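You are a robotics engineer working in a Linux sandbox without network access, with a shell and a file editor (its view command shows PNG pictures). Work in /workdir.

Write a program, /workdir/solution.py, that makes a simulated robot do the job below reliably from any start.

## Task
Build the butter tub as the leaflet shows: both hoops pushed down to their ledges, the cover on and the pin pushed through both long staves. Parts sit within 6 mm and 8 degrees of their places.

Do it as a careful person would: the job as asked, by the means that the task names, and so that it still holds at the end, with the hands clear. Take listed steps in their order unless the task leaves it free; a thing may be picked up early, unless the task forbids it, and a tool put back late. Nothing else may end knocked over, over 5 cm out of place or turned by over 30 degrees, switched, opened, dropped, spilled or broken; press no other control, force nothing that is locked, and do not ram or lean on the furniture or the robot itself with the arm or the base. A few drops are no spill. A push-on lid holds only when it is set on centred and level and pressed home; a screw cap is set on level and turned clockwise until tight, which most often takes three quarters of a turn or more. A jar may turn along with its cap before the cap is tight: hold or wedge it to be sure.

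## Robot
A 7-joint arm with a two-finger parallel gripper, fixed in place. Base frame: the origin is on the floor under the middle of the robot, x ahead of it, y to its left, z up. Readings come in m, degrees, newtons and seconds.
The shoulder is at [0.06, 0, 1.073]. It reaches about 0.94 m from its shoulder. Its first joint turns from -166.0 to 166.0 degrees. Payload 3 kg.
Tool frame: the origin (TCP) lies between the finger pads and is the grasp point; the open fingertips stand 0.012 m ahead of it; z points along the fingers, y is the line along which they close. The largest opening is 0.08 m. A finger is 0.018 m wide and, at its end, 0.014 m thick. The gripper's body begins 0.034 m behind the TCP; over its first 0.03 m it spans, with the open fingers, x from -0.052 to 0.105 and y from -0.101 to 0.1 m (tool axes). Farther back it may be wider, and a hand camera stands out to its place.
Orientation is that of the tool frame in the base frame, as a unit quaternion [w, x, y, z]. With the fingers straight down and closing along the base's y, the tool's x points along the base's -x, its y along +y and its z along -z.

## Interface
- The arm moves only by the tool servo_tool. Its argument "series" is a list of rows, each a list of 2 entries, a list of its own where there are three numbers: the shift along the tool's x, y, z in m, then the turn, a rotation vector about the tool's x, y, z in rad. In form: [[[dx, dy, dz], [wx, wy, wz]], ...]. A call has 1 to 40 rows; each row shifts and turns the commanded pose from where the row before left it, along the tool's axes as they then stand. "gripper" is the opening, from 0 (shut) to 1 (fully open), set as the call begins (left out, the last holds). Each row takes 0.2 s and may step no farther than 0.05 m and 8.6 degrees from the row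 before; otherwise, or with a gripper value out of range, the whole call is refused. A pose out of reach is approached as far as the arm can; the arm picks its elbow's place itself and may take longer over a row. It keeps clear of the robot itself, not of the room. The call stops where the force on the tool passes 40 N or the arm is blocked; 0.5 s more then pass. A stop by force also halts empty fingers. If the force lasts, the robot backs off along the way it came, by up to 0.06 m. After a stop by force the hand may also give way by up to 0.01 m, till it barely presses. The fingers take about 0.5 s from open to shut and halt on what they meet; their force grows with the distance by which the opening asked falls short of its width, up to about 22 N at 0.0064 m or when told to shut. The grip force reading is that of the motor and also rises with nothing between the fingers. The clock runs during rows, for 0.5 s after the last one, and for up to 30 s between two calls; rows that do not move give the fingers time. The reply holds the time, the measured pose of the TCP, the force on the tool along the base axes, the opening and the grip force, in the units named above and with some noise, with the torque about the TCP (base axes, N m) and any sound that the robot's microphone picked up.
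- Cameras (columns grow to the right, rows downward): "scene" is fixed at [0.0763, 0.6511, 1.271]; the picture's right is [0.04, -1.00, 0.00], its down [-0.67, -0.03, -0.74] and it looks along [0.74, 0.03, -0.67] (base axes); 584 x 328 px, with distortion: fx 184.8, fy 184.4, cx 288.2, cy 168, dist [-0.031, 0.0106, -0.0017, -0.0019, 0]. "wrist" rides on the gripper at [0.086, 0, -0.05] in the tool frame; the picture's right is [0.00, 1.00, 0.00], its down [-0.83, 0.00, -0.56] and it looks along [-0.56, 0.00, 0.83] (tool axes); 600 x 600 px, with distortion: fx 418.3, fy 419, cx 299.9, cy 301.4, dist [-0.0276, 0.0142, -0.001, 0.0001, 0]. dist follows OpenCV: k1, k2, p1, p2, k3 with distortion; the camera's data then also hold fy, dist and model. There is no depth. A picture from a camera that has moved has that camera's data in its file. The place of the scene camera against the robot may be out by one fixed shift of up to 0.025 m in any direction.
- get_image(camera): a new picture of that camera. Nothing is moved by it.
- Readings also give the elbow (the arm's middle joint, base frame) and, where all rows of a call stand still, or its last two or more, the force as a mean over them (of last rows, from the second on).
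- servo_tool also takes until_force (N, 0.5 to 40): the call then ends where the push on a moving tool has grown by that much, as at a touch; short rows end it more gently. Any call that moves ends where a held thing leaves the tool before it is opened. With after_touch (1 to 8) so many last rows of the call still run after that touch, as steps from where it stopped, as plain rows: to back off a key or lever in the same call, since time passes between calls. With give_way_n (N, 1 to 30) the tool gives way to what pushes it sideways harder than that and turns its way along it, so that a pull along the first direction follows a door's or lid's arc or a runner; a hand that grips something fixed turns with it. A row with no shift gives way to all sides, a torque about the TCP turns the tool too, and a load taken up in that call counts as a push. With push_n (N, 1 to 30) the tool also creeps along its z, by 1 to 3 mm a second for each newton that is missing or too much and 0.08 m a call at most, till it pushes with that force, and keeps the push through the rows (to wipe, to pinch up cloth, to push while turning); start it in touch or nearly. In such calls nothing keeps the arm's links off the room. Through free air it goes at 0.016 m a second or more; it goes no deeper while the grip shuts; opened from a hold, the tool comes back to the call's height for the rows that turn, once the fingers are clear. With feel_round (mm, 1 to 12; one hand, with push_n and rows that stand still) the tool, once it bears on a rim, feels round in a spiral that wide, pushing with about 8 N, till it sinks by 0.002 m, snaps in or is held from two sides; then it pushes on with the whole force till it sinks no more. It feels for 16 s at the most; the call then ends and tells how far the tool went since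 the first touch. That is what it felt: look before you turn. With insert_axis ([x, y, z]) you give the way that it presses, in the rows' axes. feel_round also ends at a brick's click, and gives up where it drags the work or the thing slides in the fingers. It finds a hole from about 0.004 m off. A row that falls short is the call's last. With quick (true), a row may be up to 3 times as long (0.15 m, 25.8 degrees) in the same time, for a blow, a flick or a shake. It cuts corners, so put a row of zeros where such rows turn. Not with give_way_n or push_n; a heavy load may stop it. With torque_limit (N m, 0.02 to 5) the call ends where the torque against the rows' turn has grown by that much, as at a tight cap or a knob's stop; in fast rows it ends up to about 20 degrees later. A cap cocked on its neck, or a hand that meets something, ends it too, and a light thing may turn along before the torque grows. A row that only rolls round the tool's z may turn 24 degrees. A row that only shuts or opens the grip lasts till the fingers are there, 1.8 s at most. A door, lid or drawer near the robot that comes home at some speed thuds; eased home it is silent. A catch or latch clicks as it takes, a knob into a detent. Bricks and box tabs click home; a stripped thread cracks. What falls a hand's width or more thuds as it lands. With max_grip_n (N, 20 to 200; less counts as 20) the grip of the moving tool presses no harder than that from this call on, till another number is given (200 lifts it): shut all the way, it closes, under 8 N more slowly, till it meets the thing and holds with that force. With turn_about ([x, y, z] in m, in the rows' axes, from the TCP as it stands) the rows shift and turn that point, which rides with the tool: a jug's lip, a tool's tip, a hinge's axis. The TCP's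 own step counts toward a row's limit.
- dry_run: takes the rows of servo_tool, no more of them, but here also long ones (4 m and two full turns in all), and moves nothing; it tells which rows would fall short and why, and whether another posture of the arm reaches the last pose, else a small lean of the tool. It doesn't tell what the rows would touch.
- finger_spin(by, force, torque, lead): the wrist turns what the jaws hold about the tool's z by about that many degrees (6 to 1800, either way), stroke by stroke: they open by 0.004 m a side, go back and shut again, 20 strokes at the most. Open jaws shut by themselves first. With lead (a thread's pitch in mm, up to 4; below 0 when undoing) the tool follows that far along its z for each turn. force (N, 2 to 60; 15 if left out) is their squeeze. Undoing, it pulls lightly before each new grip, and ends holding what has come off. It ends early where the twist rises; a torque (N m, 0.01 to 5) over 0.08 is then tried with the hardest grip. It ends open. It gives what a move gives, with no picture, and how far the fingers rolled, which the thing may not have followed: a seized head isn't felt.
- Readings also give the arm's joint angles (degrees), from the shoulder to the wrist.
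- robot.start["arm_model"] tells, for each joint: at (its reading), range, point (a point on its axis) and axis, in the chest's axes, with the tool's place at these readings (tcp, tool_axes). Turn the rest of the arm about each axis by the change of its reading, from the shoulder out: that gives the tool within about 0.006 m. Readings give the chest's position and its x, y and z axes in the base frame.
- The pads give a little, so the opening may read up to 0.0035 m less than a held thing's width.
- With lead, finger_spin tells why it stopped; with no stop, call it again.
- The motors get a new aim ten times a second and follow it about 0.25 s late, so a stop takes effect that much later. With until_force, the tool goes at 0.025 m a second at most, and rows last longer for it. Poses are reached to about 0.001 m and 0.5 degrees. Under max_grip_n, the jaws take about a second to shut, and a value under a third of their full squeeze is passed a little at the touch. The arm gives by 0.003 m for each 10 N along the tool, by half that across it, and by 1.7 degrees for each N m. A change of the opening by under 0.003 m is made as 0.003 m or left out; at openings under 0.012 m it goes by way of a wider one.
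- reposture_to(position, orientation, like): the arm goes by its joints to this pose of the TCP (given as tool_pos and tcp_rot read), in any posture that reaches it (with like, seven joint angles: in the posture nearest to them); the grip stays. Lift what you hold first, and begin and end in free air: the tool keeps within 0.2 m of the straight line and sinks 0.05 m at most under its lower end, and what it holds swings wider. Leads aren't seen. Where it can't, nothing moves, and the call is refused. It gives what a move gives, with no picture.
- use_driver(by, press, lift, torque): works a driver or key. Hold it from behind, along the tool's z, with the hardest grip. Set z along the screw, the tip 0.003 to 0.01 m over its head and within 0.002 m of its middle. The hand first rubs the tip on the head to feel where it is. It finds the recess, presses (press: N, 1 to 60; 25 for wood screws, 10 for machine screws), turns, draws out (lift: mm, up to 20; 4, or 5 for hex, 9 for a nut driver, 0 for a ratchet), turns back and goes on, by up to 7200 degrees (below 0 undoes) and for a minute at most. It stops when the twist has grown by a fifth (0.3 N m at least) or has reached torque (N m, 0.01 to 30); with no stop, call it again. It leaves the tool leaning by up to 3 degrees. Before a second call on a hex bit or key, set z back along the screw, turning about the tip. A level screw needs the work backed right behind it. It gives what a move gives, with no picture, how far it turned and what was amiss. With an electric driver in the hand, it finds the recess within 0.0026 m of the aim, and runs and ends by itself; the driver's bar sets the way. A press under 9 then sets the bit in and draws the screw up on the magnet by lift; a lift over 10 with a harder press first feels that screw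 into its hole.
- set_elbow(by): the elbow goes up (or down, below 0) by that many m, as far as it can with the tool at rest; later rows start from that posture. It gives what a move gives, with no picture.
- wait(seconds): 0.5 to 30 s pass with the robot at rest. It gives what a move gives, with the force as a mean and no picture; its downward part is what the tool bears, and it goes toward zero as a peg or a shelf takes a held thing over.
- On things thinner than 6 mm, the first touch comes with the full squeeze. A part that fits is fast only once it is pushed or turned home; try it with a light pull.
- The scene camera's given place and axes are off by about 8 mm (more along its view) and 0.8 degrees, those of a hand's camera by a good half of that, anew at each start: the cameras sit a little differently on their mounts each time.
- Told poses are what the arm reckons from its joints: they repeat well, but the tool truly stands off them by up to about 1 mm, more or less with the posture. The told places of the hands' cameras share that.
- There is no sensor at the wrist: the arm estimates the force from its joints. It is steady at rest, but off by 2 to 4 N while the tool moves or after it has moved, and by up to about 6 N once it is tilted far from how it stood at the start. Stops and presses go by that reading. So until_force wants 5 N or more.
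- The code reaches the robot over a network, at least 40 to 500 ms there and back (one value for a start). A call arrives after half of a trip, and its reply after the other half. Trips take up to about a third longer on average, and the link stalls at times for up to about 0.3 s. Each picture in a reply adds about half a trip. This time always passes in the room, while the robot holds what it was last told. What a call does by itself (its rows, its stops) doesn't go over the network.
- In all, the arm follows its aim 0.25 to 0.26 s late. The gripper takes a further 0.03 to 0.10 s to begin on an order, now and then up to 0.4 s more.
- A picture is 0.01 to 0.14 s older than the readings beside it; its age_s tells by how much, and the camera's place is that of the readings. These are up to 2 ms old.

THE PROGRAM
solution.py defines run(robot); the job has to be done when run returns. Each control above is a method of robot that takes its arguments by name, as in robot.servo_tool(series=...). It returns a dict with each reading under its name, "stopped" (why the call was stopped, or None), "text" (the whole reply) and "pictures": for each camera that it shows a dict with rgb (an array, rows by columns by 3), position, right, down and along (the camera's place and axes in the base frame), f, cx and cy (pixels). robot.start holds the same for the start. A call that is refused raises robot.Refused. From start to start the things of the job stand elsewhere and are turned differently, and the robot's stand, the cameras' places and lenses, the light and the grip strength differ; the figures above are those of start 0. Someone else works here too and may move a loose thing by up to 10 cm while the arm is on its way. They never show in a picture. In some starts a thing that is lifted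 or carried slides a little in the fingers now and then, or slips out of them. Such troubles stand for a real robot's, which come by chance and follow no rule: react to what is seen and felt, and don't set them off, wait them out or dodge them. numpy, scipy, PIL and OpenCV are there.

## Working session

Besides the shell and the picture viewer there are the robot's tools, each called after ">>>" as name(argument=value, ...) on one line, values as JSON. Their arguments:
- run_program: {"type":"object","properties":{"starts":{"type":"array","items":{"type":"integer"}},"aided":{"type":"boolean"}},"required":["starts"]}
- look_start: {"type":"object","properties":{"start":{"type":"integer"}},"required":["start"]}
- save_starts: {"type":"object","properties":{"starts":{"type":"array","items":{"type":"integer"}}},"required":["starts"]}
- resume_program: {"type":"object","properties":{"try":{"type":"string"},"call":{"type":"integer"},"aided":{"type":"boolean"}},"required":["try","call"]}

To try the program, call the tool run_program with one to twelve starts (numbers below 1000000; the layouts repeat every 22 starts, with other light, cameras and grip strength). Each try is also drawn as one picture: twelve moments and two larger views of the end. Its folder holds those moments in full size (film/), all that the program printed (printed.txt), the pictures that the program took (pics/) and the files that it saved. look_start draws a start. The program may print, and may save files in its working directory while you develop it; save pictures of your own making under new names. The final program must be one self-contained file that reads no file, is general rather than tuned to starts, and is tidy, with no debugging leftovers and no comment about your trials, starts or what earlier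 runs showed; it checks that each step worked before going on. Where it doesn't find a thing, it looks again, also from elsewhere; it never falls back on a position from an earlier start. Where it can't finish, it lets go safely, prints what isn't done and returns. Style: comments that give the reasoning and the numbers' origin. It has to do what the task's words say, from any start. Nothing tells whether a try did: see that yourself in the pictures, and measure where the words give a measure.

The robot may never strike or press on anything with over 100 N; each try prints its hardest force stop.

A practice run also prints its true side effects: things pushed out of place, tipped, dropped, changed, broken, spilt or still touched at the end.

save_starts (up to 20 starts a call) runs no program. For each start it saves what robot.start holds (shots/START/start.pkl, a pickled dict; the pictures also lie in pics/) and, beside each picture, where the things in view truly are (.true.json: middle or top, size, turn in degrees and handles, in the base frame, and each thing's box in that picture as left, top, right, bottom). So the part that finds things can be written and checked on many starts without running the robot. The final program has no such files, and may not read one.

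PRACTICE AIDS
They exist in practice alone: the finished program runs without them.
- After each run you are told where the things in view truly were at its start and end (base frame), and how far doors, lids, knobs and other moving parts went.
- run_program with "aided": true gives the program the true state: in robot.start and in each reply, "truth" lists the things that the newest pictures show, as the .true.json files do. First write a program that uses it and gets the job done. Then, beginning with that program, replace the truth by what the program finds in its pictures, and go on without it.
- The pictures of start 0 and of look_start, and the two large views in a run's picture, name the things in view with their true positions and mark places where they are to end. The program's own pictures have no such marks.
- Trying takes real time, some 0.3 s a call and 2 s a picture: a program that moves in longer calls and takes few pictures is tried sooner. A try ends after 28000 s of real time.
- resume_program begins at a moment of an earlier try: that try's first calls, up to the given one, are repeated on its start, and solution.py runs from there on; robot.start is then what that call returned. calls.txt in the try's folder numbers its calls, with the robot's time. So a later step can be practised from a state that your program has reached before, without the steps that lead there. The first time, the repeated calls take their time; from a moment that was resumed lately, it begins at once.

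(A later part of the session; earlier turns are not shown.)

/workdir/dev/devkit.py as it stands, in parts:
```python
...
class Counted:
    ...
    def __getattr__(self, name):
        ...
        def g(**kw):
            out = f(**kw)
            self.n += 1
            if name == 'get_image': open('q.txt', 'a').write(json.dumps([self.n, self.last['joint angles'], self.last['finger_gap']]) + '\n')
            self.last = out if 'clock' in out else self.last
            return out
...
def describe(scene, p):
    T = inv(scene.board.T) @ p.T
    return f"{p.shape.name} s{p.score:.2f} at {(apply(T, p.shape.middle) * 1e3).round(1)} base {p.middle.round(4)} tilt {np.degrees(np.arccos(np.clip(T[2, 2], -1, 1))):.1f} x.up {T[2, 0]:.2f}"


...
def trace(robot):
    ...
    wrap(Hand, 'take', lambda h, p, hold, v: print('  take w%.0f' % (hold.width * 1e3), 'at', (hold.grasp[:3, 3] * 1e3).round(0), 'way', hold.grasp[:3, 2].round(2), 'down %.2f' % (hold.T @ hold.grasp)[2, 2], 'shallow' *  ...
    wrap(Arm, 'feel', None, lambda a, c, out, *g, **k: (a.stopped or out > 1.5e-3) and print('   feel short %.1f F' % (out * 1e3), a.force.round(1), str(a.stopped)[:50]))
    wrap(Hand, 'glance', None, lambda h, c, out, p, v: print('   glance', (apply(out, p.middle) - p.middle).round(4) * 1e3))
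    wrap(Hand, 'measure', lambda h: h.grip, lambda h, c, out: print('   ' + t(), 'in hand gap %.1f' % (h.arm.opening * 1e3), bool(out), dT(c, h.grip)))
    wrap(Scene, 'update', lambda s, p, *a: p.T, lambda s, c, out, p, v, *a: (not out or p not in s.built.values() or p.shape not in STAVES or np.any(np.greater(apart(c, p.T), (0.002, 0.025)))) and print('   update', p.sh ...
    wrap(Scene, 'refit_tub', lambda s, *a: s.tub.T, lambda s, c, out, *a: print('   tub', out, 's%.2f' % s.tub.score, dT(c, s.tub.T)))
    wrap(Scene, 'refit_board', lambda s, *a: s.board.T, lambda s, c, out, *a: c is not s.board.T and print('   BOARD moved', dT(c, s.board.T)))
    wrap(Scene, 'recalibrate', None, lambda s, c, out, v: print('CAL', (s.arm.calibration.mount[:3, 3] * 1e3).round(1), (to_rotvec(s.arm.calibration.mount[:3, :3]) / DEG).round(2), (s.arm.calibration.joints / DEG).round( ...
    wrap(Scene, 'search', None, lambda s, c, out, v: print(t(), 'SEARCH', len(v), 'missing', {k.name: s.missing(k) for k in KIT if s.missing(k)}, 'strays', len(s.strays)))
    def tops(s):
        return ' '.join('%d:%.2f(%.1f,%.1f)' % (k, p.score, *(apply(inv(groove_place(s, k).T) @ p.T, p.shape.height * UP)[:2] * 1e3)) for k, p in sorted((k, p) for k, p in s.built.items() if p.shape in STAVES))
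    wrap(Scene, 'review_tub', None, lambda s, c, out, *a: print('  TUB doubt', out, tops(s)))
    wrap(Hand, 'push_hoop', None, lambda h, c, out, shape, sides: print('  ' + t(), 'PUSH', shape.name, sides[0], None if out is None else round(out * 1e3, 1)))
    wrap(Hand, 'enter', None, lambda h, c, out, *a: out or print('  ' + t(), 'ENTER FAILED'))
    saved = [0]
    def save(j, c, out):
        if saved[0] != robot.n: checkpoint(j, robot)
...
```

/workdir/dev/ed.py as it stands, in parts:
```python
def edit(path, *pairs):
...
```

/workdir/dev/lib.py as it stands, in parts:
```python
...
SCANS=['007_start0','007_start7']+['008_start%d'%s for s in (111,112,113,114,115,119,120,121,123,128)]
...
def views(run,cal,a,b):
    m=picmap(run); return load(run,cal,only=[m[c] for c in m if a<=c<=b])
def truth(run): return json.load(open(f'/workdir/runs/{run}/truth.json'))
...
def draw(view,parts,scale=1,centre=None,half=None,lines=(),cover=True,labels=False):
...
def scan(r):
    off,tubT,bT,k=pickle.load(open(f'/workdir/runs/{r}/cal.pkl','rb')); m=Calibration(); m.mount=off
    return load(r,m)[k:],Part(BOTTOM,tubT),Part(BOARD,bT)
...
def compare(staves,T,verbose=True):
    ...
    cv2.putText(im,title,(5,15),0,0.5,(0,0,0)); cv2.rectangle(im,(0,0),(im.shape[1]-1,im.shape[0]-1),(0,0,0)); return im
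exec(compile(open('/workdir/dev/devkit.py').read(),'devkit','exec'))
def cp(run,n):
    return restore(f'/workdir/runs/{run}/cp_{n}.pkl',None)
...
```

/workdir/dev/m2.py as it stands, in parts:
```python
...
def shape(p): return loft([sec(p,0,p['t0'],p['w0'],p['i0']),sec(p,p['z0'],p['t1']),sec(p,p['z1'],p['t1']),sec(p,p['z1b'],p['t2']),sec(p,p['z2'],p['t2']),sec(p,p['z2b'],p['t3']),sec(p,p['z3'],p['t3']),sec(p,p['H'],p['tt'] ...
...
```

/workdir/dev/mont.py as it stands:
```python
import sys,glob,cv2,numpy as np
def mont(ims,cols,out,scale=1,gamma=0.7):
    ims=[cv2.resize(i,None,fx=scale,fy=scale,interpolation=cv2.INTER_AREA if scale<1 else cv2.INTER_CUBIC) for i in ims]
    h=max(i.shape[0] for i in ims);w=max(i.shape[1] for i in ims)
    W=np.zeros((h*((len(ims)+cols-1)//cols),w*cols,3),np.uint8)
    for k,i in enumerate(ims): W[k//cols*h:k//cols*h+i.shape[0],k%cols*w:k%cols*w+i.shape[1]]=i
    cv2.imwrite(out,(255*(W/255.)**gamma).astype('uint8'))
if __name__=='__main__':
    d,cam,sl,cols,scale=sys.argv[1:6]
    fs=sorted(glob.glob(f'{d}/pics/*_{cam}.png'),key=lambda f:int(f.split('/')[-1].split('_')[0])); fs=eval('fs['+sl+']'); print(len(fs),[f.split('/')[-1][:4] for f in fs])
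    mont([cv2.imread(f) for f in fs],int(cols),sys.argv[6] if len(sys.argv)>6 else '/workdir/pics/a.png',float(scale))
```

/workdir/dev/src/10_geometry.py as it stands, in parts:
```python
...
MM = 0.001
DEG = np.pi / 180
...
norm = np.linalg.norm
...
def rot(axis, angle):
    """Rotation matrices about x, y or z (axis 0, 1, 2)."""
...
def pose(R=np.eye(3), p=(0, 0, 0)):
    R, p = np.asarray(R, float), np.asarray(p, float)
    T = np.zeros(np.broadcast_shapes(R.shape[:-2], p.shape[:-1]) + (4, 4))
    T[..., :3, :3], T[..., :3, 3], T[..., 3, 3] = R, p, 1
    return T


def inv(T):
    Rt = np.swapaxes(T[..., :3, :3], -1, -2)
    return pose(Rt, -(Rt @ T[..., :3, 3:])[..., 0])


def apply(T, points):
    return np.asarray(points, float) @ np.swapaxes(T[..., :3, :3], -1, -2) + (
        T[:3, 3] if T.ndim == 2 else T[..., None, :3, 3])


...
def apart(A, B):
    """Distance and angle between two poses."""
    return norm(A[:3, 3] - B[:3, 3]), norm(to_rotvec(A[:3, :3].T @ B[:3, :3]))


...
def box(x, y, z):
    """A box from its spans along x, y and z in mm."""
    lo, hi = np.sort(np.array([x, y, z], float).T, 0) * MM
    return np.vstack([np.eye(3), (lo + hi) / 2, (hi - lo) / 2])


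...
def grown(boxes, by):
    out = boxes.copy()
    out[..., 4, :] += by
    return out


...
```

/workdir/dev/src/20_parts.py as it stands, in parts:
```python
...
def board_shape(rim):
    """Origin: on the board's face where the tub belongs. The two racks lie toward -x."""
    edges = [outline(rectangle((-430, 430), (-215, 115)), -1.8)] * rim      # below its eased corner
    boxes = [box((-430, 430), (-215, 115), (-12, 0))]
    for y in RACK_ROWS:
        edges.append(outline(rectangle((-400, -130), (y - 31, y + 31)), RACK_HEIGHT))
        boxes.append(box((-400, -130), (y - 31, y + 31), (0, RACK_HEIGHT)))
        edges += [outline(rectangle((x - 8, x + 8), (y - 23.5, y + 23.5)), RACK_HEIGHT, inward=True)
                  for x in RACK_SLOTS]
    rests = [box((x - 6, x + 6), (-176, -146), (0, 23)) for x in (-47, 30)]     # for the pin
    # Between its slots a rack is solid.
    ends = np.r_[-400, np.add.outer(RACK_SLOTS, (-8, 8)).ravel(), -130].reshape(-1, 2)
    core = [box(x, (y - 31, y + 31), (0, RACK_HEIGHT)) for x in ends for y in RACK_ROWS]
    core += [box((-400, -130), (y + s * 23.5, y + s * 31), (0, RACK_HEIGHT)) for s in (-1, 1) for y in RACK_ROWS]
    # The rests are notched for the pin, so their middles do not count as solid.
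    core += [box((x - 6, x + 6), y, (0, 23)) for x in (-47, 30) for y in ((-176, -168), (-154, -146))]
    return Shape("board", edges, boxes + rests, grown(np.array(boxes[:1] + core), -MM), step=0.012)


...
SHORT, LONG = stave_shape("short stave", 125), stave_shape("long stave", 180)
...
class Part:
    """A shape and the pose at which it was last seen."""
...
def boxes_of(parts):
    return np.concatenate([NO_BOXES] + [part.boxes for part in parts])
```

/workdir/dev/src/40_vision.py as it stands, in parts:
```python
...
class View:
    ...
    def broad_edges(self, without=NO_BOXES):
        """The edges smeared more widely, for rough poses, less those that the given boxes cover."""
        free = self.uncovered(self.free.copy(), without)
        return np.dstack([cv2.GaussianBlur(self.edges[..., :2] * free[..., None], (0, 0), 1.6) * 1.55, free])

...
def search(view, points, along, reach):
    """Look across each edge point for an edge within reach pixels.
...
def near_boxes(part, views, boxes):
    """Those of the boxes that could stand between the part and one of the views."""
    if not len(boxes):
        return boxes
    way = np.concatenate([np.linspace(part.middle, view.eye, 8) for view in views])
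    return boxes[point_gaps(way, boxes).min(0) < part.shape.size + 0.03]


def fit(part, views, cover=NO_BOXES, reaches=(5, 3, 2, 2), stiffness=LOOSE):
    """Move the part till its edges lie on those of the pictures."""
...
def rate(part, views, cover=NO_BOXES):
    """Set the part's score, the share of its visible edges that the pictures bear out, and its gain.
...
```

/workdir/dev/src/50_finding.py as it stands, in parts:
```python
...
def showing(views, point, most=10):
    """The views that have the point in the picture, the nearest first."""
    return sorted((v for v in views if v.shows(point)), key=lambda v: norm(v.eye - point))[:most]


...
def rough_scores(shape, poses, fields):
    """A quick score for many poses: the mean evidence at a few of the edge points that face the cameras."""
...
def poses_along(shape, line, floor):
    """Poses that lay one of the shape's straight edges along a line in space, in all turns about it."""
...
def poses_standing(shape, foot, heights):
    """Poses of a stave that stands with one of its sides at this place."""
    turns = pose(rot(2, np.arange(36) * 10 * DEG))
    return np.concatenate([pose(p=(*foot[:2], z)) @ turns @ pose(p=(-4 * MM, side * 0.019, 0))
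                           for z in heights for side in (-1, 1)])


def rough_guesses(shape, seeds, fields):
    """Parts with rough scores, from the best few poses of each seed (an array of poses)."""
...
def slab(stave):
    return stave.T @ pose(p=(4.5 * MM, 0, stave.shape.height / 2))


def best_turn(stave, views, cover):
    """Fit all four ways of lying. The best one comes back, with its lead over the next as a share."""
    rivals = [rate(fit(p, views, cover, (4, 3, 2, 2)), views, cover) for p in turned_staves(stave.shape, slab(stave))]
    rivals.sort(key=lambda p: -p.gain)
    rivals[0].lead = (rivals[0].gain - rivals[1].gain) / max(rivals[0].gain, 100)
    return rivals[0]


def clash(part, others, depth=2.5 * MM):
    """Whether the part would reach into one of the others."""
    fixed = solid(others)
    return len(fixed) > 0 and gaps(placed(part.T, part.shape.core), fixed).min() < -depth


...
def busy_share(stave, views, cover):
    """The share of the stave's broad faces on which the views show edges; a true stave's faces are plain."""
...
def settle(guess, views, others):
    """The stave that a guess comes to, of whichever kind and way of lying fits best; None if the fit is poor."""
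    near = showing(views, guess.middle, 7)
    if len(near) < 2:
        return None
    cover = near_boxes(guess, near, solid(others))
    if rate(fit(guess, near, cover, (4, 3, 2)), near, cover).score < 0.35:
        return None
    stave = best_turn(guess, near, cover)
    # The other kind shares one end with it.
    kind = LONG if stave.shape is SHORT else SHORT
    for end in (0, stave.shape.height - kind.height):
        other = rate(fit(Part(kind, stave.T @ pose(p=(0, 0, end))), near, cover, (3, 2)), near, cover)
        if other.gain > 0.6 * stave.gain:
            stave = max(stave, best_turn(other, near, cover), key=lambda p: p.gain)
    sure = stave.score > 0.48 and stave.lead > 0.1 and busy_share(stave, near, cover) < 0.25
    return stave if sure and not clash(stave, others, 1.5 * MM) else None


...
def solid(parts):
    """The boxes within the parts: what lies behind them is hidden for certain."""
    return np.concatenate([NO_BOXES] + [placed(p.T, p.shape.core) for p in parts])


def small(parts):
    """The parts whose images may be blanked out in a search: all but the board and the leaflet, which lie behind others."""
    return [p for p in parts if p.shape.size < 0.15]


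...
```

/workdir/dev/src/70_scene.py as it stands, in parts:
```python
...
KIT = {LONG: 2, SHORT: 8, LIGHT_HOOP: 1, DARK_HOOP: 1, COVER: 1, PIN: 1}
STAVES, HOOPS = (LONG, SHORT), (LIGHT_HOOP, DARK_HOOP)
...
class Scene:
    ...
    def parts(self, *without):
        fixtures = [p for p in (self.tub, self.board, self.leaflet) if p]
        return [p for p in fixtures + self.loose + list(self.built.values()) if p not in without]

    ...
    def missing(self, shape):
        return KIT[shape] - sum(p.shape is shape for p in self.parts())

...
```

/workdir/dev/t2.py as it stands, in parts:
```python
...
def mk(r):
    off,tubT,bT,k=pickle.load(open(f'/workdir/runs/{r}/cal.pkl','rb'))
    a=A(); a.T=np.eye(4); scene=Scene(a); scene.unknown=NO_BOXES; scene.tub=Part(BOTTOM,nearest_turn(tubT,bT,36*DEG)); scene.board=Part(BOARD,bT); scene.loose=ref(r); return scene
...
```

View /workdir/pics/a.png

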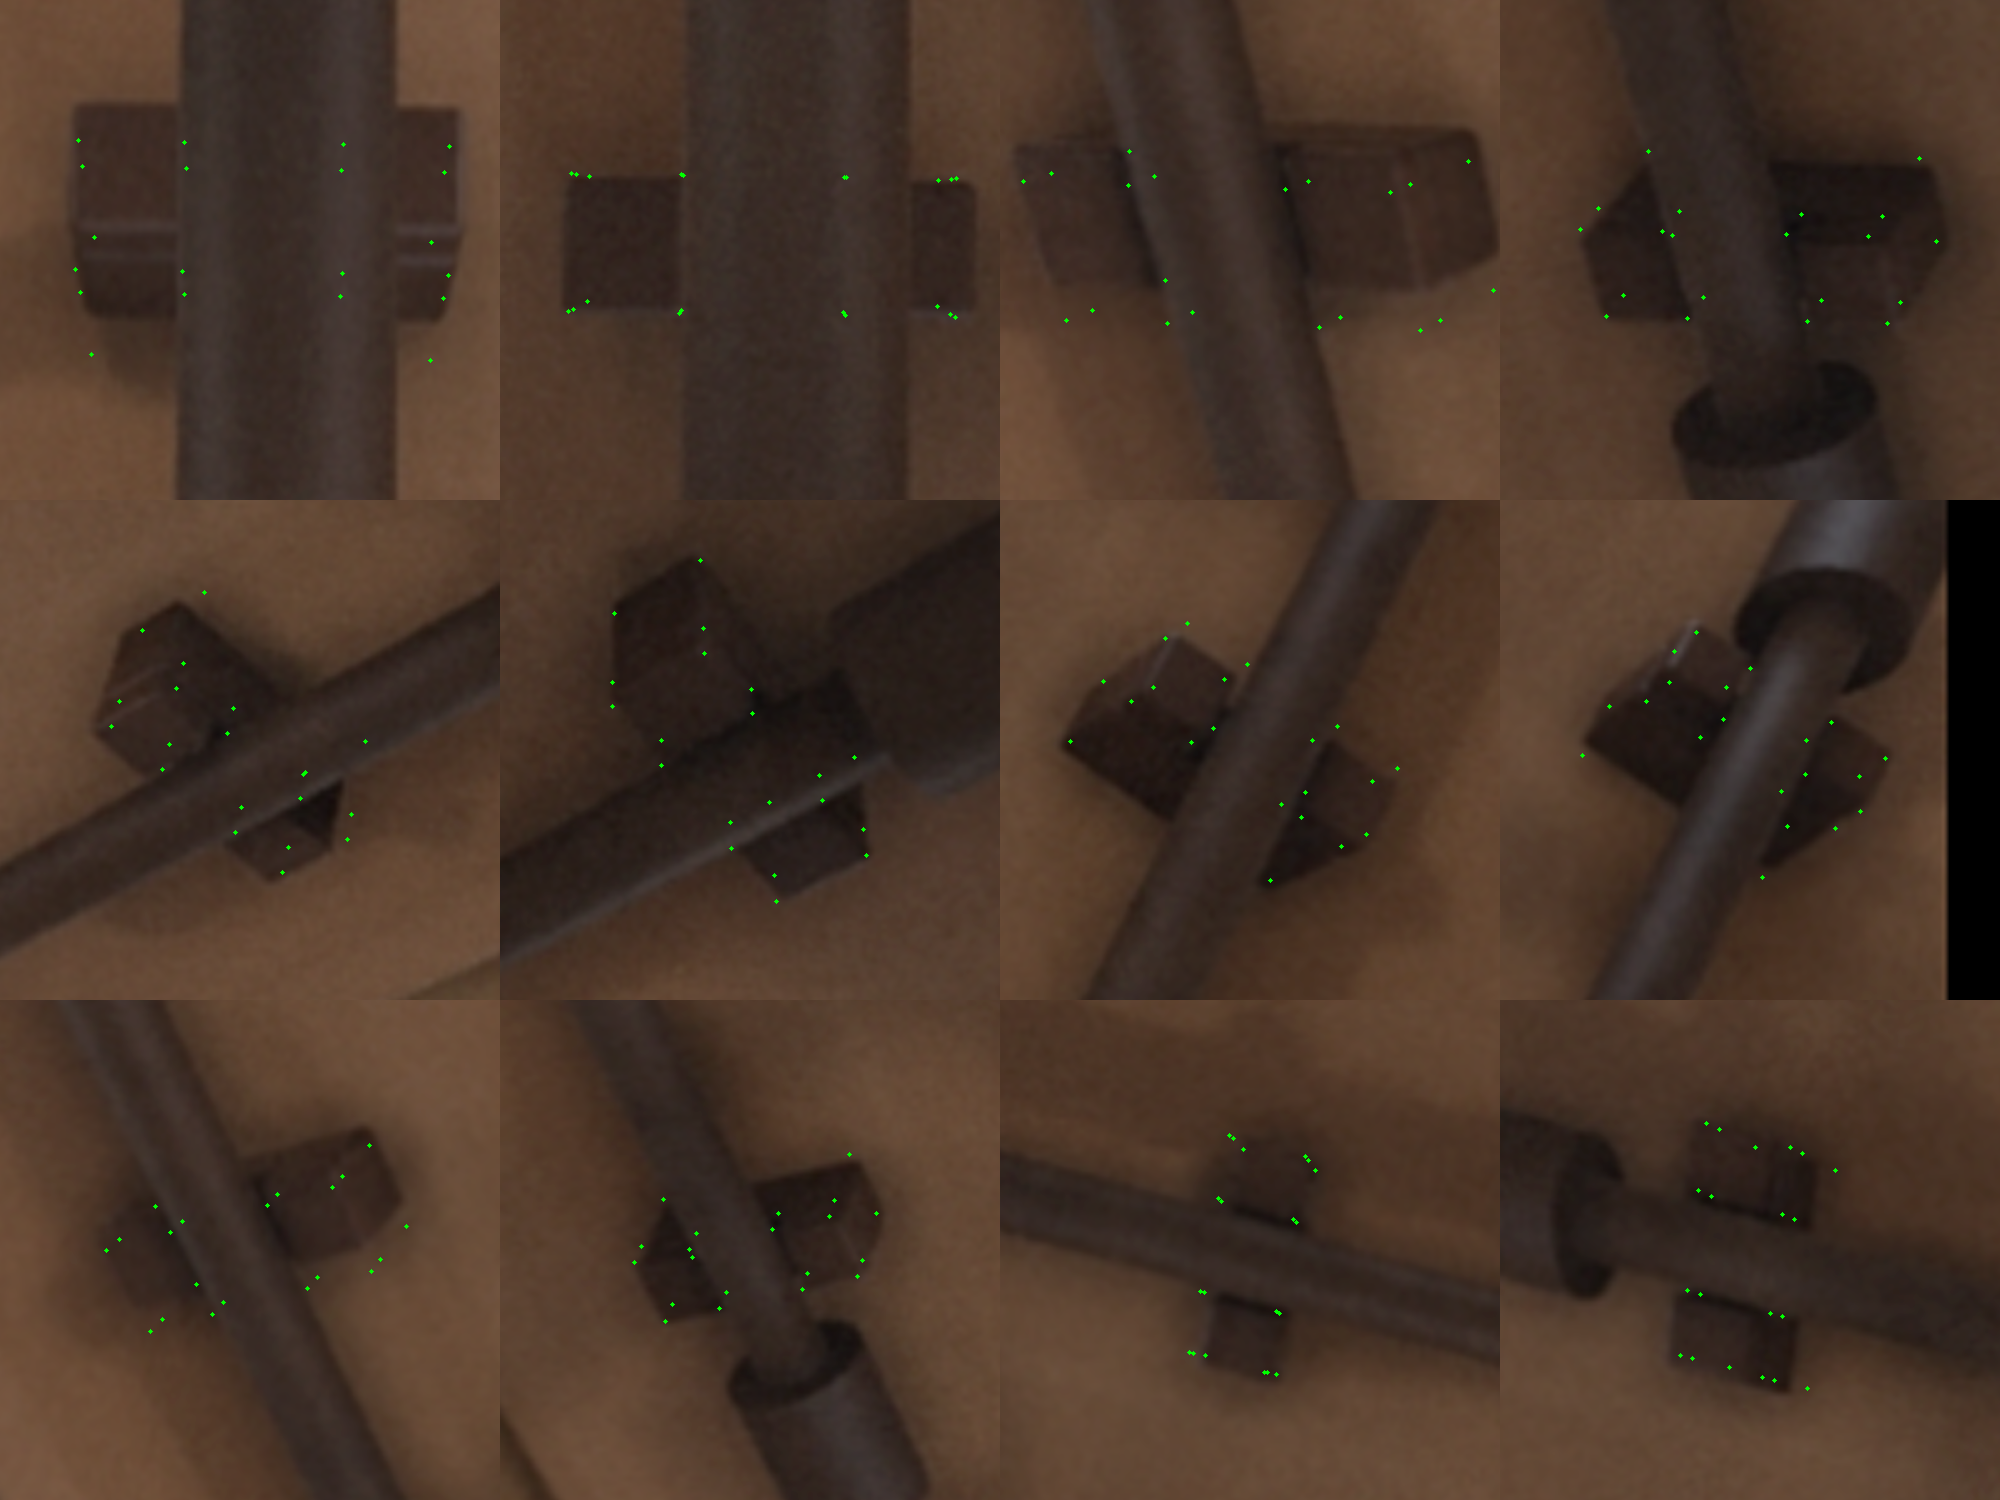

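```bash
cd /workdir/dev && cat ed.py && cat > e1.py <<'E'
from ed import edit
edit('src/20_parts.py',
("    rests = [box((x - 6, x + 6), (-176, -146), (0, 23)) for x in (-47, 30)]     # for the pin\n",
 "    rests = [box((x - 5, x + 5), (-175, -145), (0, 17.5)) for x in (-50, 30)]       # for the pin\n"),
("""    # The rests are notched for the pin, so their middles do not count as solid.
    core += [box((x - 6, x + 6), y, (0, 23)) for x in (-47, 30) for y in ((-176, -168), (-154, -146))]
""","""    # The rests are solid up to their notches.
    core += [box((x - 5, x + 5), (-174, -146), (0, 12)) for x in (-50, 30)]
"""))
E
python e1.py; cat > t4.py <<'E'
from lib import *
run='033_start2'
job=cp(run,92); sc=job.scene; cal=job.arm.calibration
V=views(run,cal,15,92)
P=np.array([0.209,0.723,0.792])
print(apply(inv(sc.board.T),sc.strays.reshape(-1,3)).reshape(-1,6)*1e3)
near=showing(V,P,12)
ims=[draw(v,sc.loose,2,P,110,lines=sc.strays) for v in near]
mont(ims,4,'/workdir/pics/a.png',1,1)
E
python t4.py
```

```text
def edit(path, *pairs):
    s=open('/workdir/dev/'+path).read()
    for old,new in pairs:
        if isinstance(old,tuple):
            i=s.index(old[0]); j=s.index(old[1],i) if old[1] else len(s); s=s[:i]+new+s[j:]
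        else:
            assert old in s,(path,old); s=s.replace(old,new)
    open('/workdir/dev/'+path,'w').write(s)
[[-387.5279   73.0405   16.5385 -387.985    73.2394   51.1305]
 [-386.5331   69.957    56.9166 -386.5233   70.0693   94.2608]]
```

View /workdir/pics/a.png

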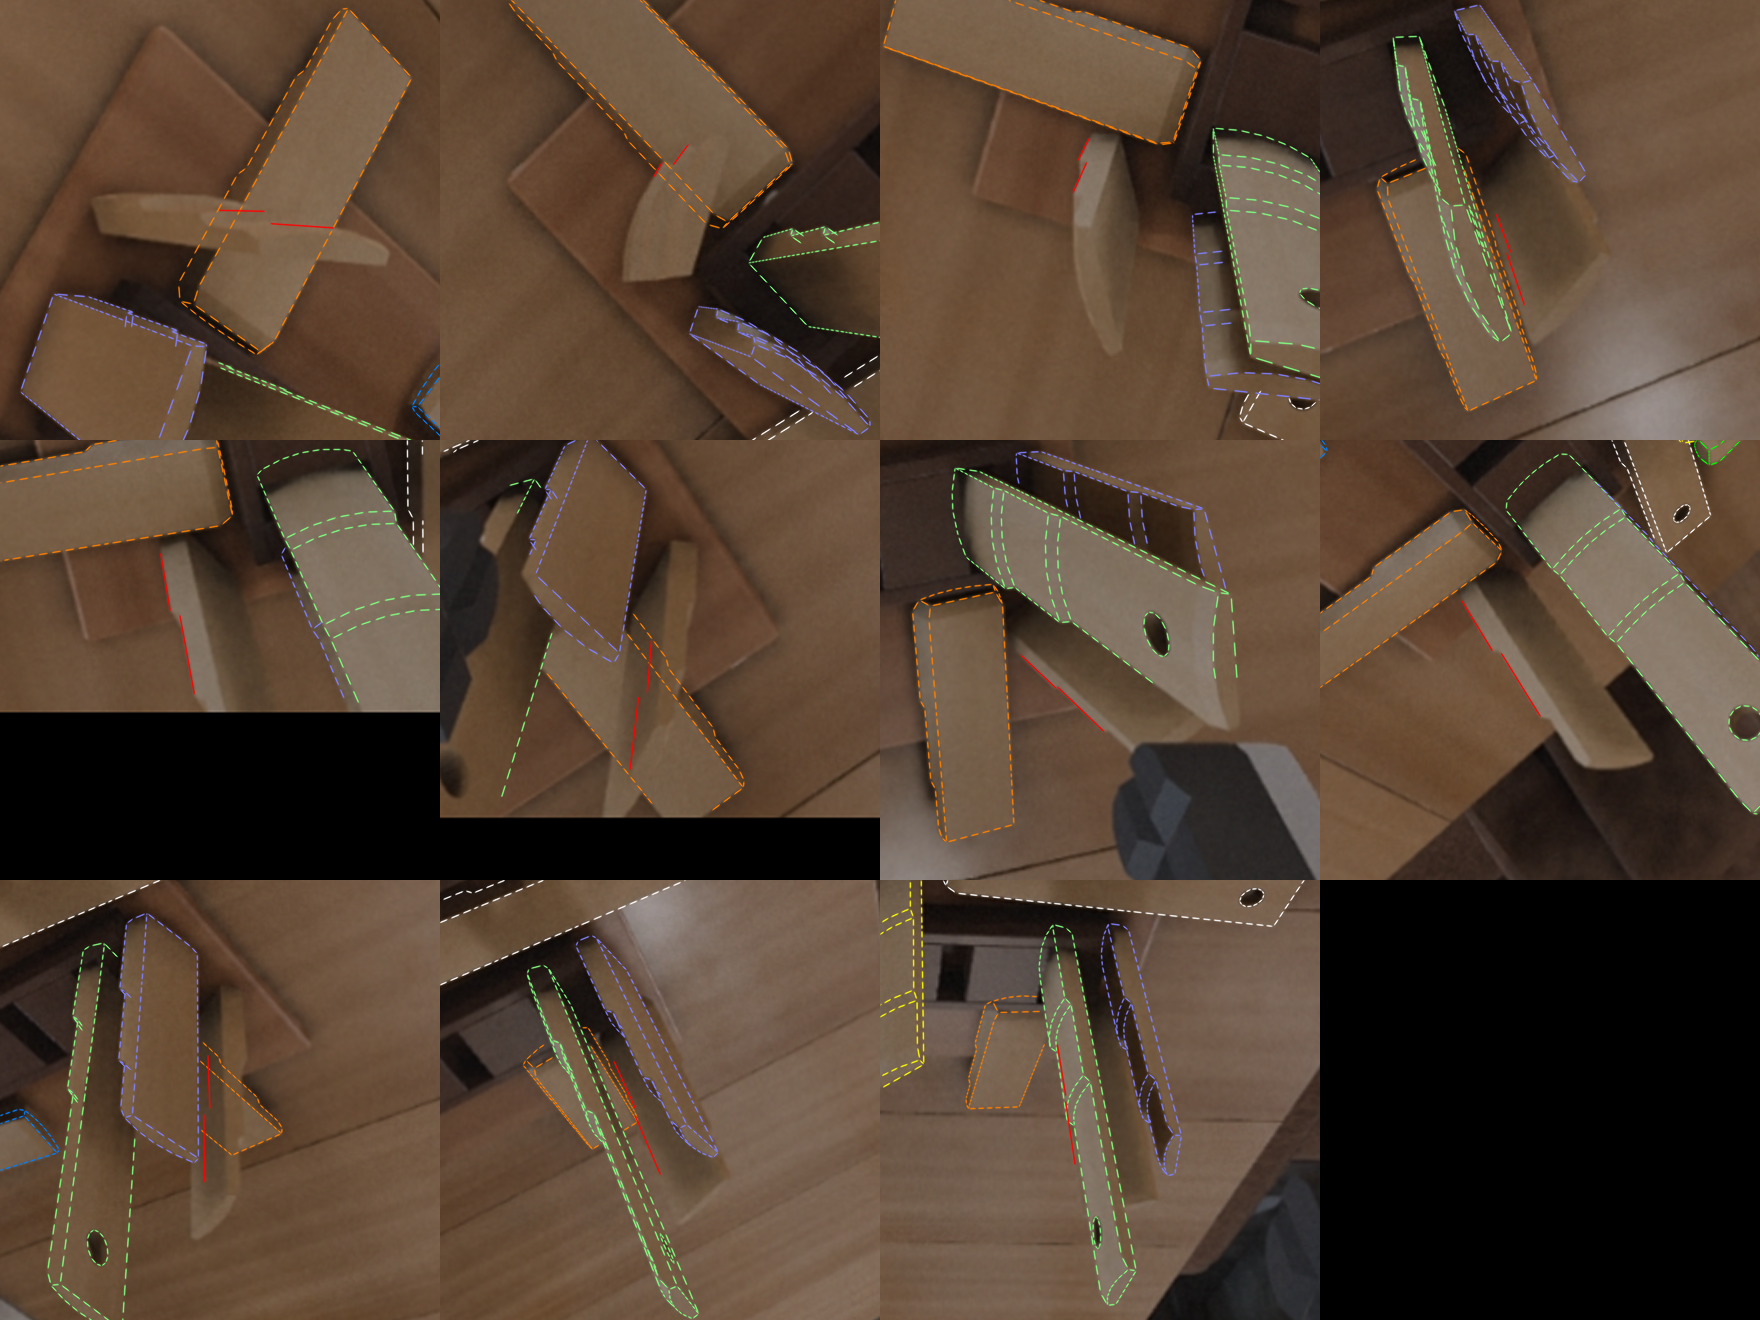

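```bash
cd /workdir/dev && cat > t4.py <<'E'
from lib import *
run='033_start2'
job=cp(run,92); sc=job.scene; cal=job.arm.calibration
V=views(run,cal,15,92)
P=np.array([0.209,0.723,0.792])
T=pose(rot(2,76*DEG),P)@pose(p=(-0.007,0,-0.0625))
g=Part(SHORT,T)
near=showing(V,g.middle,7); cover=near_boxes(g,near,solid(sc.parts()))
rate(fit(g,near,cover,(4,3,2)),near,cover); print(g.score,describe(sc,g))
s=best_turn(g,near,cover); print(s.score,s.lead,busy_share(s,near,cover),clash(s,sc.parts(),1.5*MM),describe(sc,s))
for v in showing(V,g.middle,12): print(v.name,rate(Part(SHORT,s.T),[v],cover).score,v.grain)
print(settle(Part(SHORT,T),V,sc.parts()))
known=sc.parts()
taken = grown(boxes_of(small(known)), 1.5 * MM)
fields = {view: view.broad_edges(taken) for view in V}
for line in sc.strays:
    G=rough_guesses(SHORT,[poses_along(SHORT,line,sc.floor)],fields)
    print([(round(x.score,2),np.round(np.array(apart(slab(x),slab(s)))*[1e3,57],1)) for x in G])
    G=rough_guesses(SHORT,[poses_standing(SHORT,line[0],(sc.floor,sc.floor+0.01))],fields)
    print([(round(x.score,2),np.round(np.array(apart(slab(x),slab(s)))*[1e3,57],1)) for x in G])
near=showing(fields,s.middle,7)
print(rough_scores(SHORT,s.T[None],[(v,fields[v]) for v in near]),rough_scores(SHORT,s.T[None],[(v,v.broad_edges()) for v in near]))
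E
python t4.py
```

```text
0.6116171030696584 short stave s0.61 at [-403.5   58.9   62.7] base [0.2084 0.7229 0.7924] tilt 0.1 x.up 0.00
0.6094247235827503 0.8707632742149517 0.3 False short stave s0.61 at [-403.5   58.9   62.7] base [0.2084 0.7229 0.7924] tilt 0.1 x.up 0.00
110 0.5354434197981397 1.0963447332382201
106 0.3734208802429324 0.9325256586074829
102 0.621544998791128 0.9396538972854614
84 0.5217479803412237 0.9730289220809937
98 0.7529070165836733 1.021216833591461
81 0.6924928599935628 0.9428572297096253
88 0.6481347801295618 1.008081817626953
95 0.8032538715133748 1.0748214960098266
77 0.7019794845530574 1.0892449855804442
72 0.5931673474642287 1.1085126638412475
69 0.4072017561830077 1.1546370029449462
None
[(np.float32(0.38), array([2.2, 1.7])), (np.float32(0.39), array([1. , 1.9])), (np.float32(0.3), array([7.2, 3.4])), (np.float32(0.3), array([12.8,  1.6]))]
[(np.float32(0.21), array([  8.6, 176.3])), (np.float32(0.22), array([10.2, 14.2])), (np.float32(0.23), array([  6.2, 176.1])), (np.float32(0.21), array([ 5.3, 14.2]))]
[(np.float32(0.41), array([1.1, 1.4])), (np.float32(0.41), array([0.6, 1.1])), (np.float32(0.28), array([ 18.9, 178.9])), (np.float32(0.35), array([  8.4, 179. ]))]
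[(np.float32(0.25), array([  3.8, 179. ])), (np.float32(0.26), array([  4.6, 177.7])), (np.float32(0.29), array([  3.4, 174.8])), (np.float32(0.17), array([ 12.7, 157.8]))]
[0.4046] [0.4046]
```

```bash
cd /workdir/dev && cat t2.py | head -40; echo ------; cat t3.py | head -40; echo -----; cat t5.py; echo ----; cat t6.py; ls ../runs
```

```text
from lib import *
class A: pass
def mk(r):
    off,tubT,bT,k=pickle.load(open(f'/workdir/runs/{r}/cal.pkl','rb'))
    a=A(); a.T=np.eye(4); scene=Scene(a); scene.unknown=NO_BOXES; scene.tub=Part(BOTTOM,nearest_turn(tubT,bT,36*DEG)); scene.board=Part(BOARD,bT); scene.loose=ref(r); return scene
if __name__=='__main__':
  ims=[]
  for r in SCANS:
    scene=mk(r); bT=scene.board.T
    while True:
        for part in scene.loose:
            obs=scene.obstacles(part); P,G=picks(part,scene.parts(part),obs)
            if cheapest([P],obs): scene.loose.remove(part); break
        else: break
    for part in scene.loose:
        T=inv(bT)@part.T; obs=scene.obstacles(part); P,G=picks(part,scene.parts(part),obs)
        print(r,part.shape.name[0],(apply(T,part.shape.middle)*1e3).round(),'up',T[2,:3].round(2),'yaw %.0f'%(heading(T[:3,2])/DEG),'r %.2f'%out_from_shoulder(part.middle),'lift' if way_out(part,scene.parts(part)) is not None else 'BLOCKED',len(P))
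    ims.append(planim(scene.board,boxes=boxes_of(scene.parts()),title=r,k=370)[60:])
  mont(ims,3,'/workdir/pics/a.png',1,1)
------
from lib import *
run='022_start0'; job=cp(run,748); sc=job.scene; m=job.arm.mount
V=[pic(run,x,m,0.013) for x in (730,733,736,739,742,745,748)]
cover=solid(sc.built.values())
p=rate(fit(Part(LIGHT_HOOP,sc.tub.T@pose(p=79*MM*UP)),V[3:6],cover,(5,3,2,2)),V[3:6],cover)
ims=[]
for v in (V[1],V[3],V[4],V[5]):
    im=draw(v,[],3,sc.tub.middle+0.07*UP,150)
    i=seen(p,v,cover); u=(v.pixels(apply(p.T,p.shape.points[i]))-(v.pixels(sc.tub.middle+0.07*UP)-150))*3
    for a in u: cv2.circle(im,(int(a[0]),int(a[1])),2,(0,255,255),-1)
    ims.append(im)
mont(ims,2,'/workdir/pics/a.png',1,0.85)
-----
from lib import *
r='029_start2'; j=cp(r,90); s=j.scene; vs=views(r,j.arm.calibration,8,90)
t=time.time(); s.recalibrate(vs); c=j.arm.calibration
print(c.mount[:3,3],c.joints/DEG,s.tub.T[:3,3],time.time()-t)
s.loose=[]; s.strays=s.strays[:0]; s.search(vs)
for p in s.loose: print(describe(s,p))
print(len(s.strays),time.time()-t)
ims=[draw(v,s.loose,lines=s.strays) for v in (vs[-10],vs[-8],vs[-6],vs[-5],vs[-3],vs[-1])]
mont(ims,3,'/workdir/pics/a.png',1,0.85)
----
from lib import *
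import inspect
src=open('src/50_finding.py').read(); a=src.index('def pin_scores'); b=src.index('def dull_rods')
exec(src[a:b].replace('pin_scores','pin_shares').replace('return 0.5 * shares.mean(1) + 0.5 * shares.min(1)','return shares'))
ims=[]
def test(name,V,others,b,c):
    others=[p for p in others if p.shape is not PIN]
    fl=b.T[2,3]-0.01
    taken=boxes_of(p for p in others if p.shape in STAVES+HOOPS+(COVER,BOTTOM))
    G=[T for z in (7,17,27,40) for T in dull_rods(V,b.T[:3,3],0.6,fl+z*MM,taken)]
    P=list(filter(None,[best_pin([T],V,others) for T in G]))
    good=[p for p in P if norm(p.middle-c)<0.008]; bad=[p for p in P if norm(p.middle-c)>0.03]
    for p in (max(good,key=lambda p:p.score,default=None),max(bad,key=lambda p:p.score)):
        near=showing(V,p.middle,6)
        sp=apply(p.T,np.outer(np.linspace(10,165,12),UP)*MM)
        print(name,'%.2f'%p.score,pin_shares(p.T[None],near)[0].round(2),'abs %.2f'%np.median([v.lookup(v.dullness,v.pixels(sp)) for v in near]),'edge %.2f'%rate(fit(Part(PIN,p.T),near,NO_BOXES,(3,2,2)),near).score)
        ims.append(draw(near[0],[p],1.6,p.middle,140))
for r in ('008_start115','008_start121','008_start112','007_start0'):
    V,tub,b=scan(r); T=truth(r); c=np.array([x for x in T if 'pin' in x['name']][0]['centre'])
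    try: o=ref(r)
    except Exception: o=[]
    test(r,V,o+[tub,b],b,c)
run='025_start0'
job=cp(run,1026); m=job.arm.mount
for n in (991,1043):
    v=pic(run,n,m,None); ims.append(cv2.resize(draw(v,[]),(448,448)))
mont(ims,4,'/workdir/pics/a.png',1,1)
002_start1
004_start1
005_start1
006_start0
007_start0
007_start7
008_start111
008_start112
008_start113
008_start114
008_start115
008_start119
008_start120
008_start121
008_start123
008_start128
009_start113
010_start113
011_start113
012_start113
013_start113
014_start113
015_start113
016_start113
017_start113
018_start113
019_start113
020_start0
021_start0
022_start0
023_start0
024_start0
025_start0
026_start0
027_start0
028_start0
029_start0
029_start1
029_start2
029_start3
030_start1
031_start1
032_start1
033_start0
033_start1
033_start2
```

```bash
cd /workdir/dev && ls ../runs/033_start2 | grep -v cp_; ls ../runs/008_start111 | head -20; ls ../runs/033_start2/pics | head -5; head -c 600 ../runs/008_start111/truth.json; cat t.py | head -30; tail -5 ../runs/033_start2/calls.txt | cut -c1-250
```

```text
calls.txt
film
film.png
pics
printed.txt
q.txt
solution.py
cal.pkl
calls.txt
film
film.png
lines.pkl
pics
printed.txt
ref.pkl
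rest.pkl
solution.py
staves.pkl
truth.json
000_scene.json
000_scene.png
000_wrist.json
000_wrist.png
002_wrist.json
[{"name": "long stave", "centre": [0.029, 0.752, 0.725], "size": [0.014, 0.042, 0.18], "yaw": -12.0, "tilt": 93, "foot_top_z": [0.712, 0.738]}, {"name": "short stave", "centre": [0.191, 0.496, 0.736], "size": [0.014, 0.042, 0.125], "yaw": -82.0, "tilt": 94, "foot_top_z": [0.723, 0.749]}, {"name": "short stave", "centre": [-0.018, 0.654, 0.753], "size": [0.014, 0.042, 0.125], "yaw": 100.0, "tilt": 80, "foot_top_z": [0.728, 0.778]}, {"name": "short stave", "centre": [0.234, 0.662, 0.736], "size": [0.014, 0.042, 0.125], "yaw": -149.0, "tilt": 94, "foot_top_z": [0.723, 0.749]}, {"name": "short stafrom t2 import *
for r in (sys.argv[1:] or SCANS):
    scene=mk(r); bT=scene.board.T; log=[]; t0=time.time()
    def d(p,T): T=inv(bT)@T; m=(apply(T,p.shape.middle)*1e3); return f"({m[0]:.0f},{m[1]:.0f},{m[2]:.0f})"
    def do(m,tag):
        pl=m.plan[1].place if m.plan else None
        log.append(f"{tag}{m.part.shape.name[0]}{d(m.part,m.part.T)}>"+('slide'+d(m.part,m.end) if pl is None else f'G{pl.name}' if pl.name is not None else 'slot' if m.end[2,2]>.99 and m.part.shape in STAVES else 'lay'+d(m.part,m.end))+(f' c{total_cost(m.plan):.1f}' if m.plan else ''))
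        m.part.T=m.end
        if pl is not None and pl.name is not None: scene.loose.remove(m.part); scene.built[pl.name]=m.part
    while (m:=clearing_move(scene)): do(m,'*')
    for n in range(40):
        todo=[k for k in (0,5,1,2,3,4,6,7,8,9) if k not in scene.built]
        if not todo: break
        shape=SHORT if todo[0]%5 else LONG
        if not any(p.shape is shape for p in scene.loose): log.append('none left'); break
        m=next_move(scene,shape,[groove_place(scene,k) for k in (todo[:1] if shape is SHORT else [k for k in todo if k%5==0])])
        if not m: log.append('STUCK '+' '.join(p.shape.name[0]+d(p,p.T) for p in scene.loose)); break
        do(m,'')
    print(r,len(log),'moves %.0fs'%(time.time()-t0),' | '.join(log),flush=True)
1244 2096.7 s servo_tool
1245 2097.0 s get_image
1246 2099.9 s servo_tool
1247 2100.9 s servo_tool
1248 2101.3 s get_image
```

```bash
cd /workdir/dev && cat > e1.py <<'E'
from ed import edit
edit('src/50_finding.py',
("busy_share(stave, near, cover) < 0.25","busy_share(stave, near, cover) < 0.22 + 0.3 * stave.lead"))
edit('devkit.py',
("            self.last = out if","            if name == 'get_image' and out.get('truth'):\n                self.truth[self.n] = out['truth']; open('truth.txt', 'a').write(json.dumps([self.n, out['truth']]) + '\\n')\n            self.last = out if"),
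("'strays', len(s.strays)))","'strays', len(s.strays), versus(s, len(v))))\n    def versus(s, n):\n        T = {(x['name'], tuple(np.round(x['centre'], 2))): x for k in sorted(robot.truth)[-n:] for x in robot.truth[k] if 'board' not in x['name'] and 'leaflet' not in x['name']}\n        P = s.parts(s.board, s.leaflet)\n        def same(x, p): return p.shape.name.split()[-1] in x['name'] and (p.shape not in STAVES + HOOPS or p.shape.name == x['name']) and norm(p.middle - x['centre']) < 0.006\n        return 'UNSEEN %s' % [(x['name'], (apply(inv(s.board.T), x['centre']) * 1e3).round().tolist(), x['tilt']) for x in T.values() if not any(same(x, p) for p in P)] + ' UNTRUE %s' % [describe(s, p) for p in P if T and n > 12 and not any(same(x, p) for x in T.values())]"))
E
python e1.py; cat > reg.py <<'E'
from t2 import *
for r in (sys.argv[1:] or SCANS):
    sc=mk(r); sc.loose=[]; V,_,_=scan(r); t=time.time(); sc.search(V)
    print(r,'%.0fs'%(time.time()-t),{k.name:sc.missing(k) for k in KIT if sc.missing(k)},len(sc.strays))
    compare([p for p in sc.loose if p.shape in STAVES],truth(r))
E
(python reg.py 007_start0 007_start7 008_start111 008_start112 008_start113 008_start114 > o1.txt 2>&1 & python reg.py 008_start115 008_start119 008_start120 008_start121 008_start123 008_start128 > o2.txt 2>&1; wait); cat o1.txt o2.txt
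```

```text
007_start0 35s {'short stave': 3} 68
   4:ok l s0.55 l0.59 d0.6 t94/94 | 5:ok s s0.58 l1.26 d0.3 t0/0 | 6:ok s s0.58 l0.83 d0.4 t90/90
   missed [('s', [0.477, 0.227, 0.736], 93), ('s', [0.402, 0.523, 0.792], 0), ('s', [0.457, 0.205, 0.753], 74)]
007_start7 31s {'long stave': 1, 'short stave': 4} 21
   2:ok s s0.54 l0.28 d2.1 t94/94 | 4:ok l s0.59 l0.66 d3.3 t96/96
   missed [('s', [0.171, 0.704, 0.736], 94), ('s', [0.24, 0.559, 0.792], 0), ('l', [0.255, 0.721, 0.766], 72), ('s', [0.163, 0.636, 0.792], 0), ('s', [0.224, 0.646, 0.751], 85)]
008_start111 54s {'short stave': 2} 47
   
   missed [('s', [0.012, 0.56, 0.794], 14), ('s', [0.271, 0.613, 0.792], 0)]
008_start112 42s {'short stave': 2} 31
   
   missed [('s', [0.165, 0.686, 0.792], 0), ('s', [0.209, 0.723, 0.792], 0)]
008_start113 32s {'long stave': -1, 'short stave': 1} 51
   9:BAD l s0.48 l0.10 d349.6 t91/94
   missed [('s', [0.513, 0.538, 0.792], 0)]
008_start114 37s {} 60
   
   missed []
008_start115 29s {'pin': 1} 43
   
   missed []
008_start119 38s {'short stave': 1} 40
   6:ok l s0.59 l1.07 d2.4 t0/0 | 7:ok s s0.56 l1.23 d1.7 t0/0
   missed [('s', [0.287, 0.389, 0.792], 0)]
008_start120 39s {} 36
   9:BAD s s0.48 l0.36 d356.2 t148/94
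   missed [('s', [0.143, 0.552, 0.793], 31)]
008_start121 36s {} 41
   
   missed []
008_start123 37s {} 69
   
   missed []
008_start128 31s {} 34
   7:ok s s0.60 l0.63 d1.5 t90/90
   missed []
```

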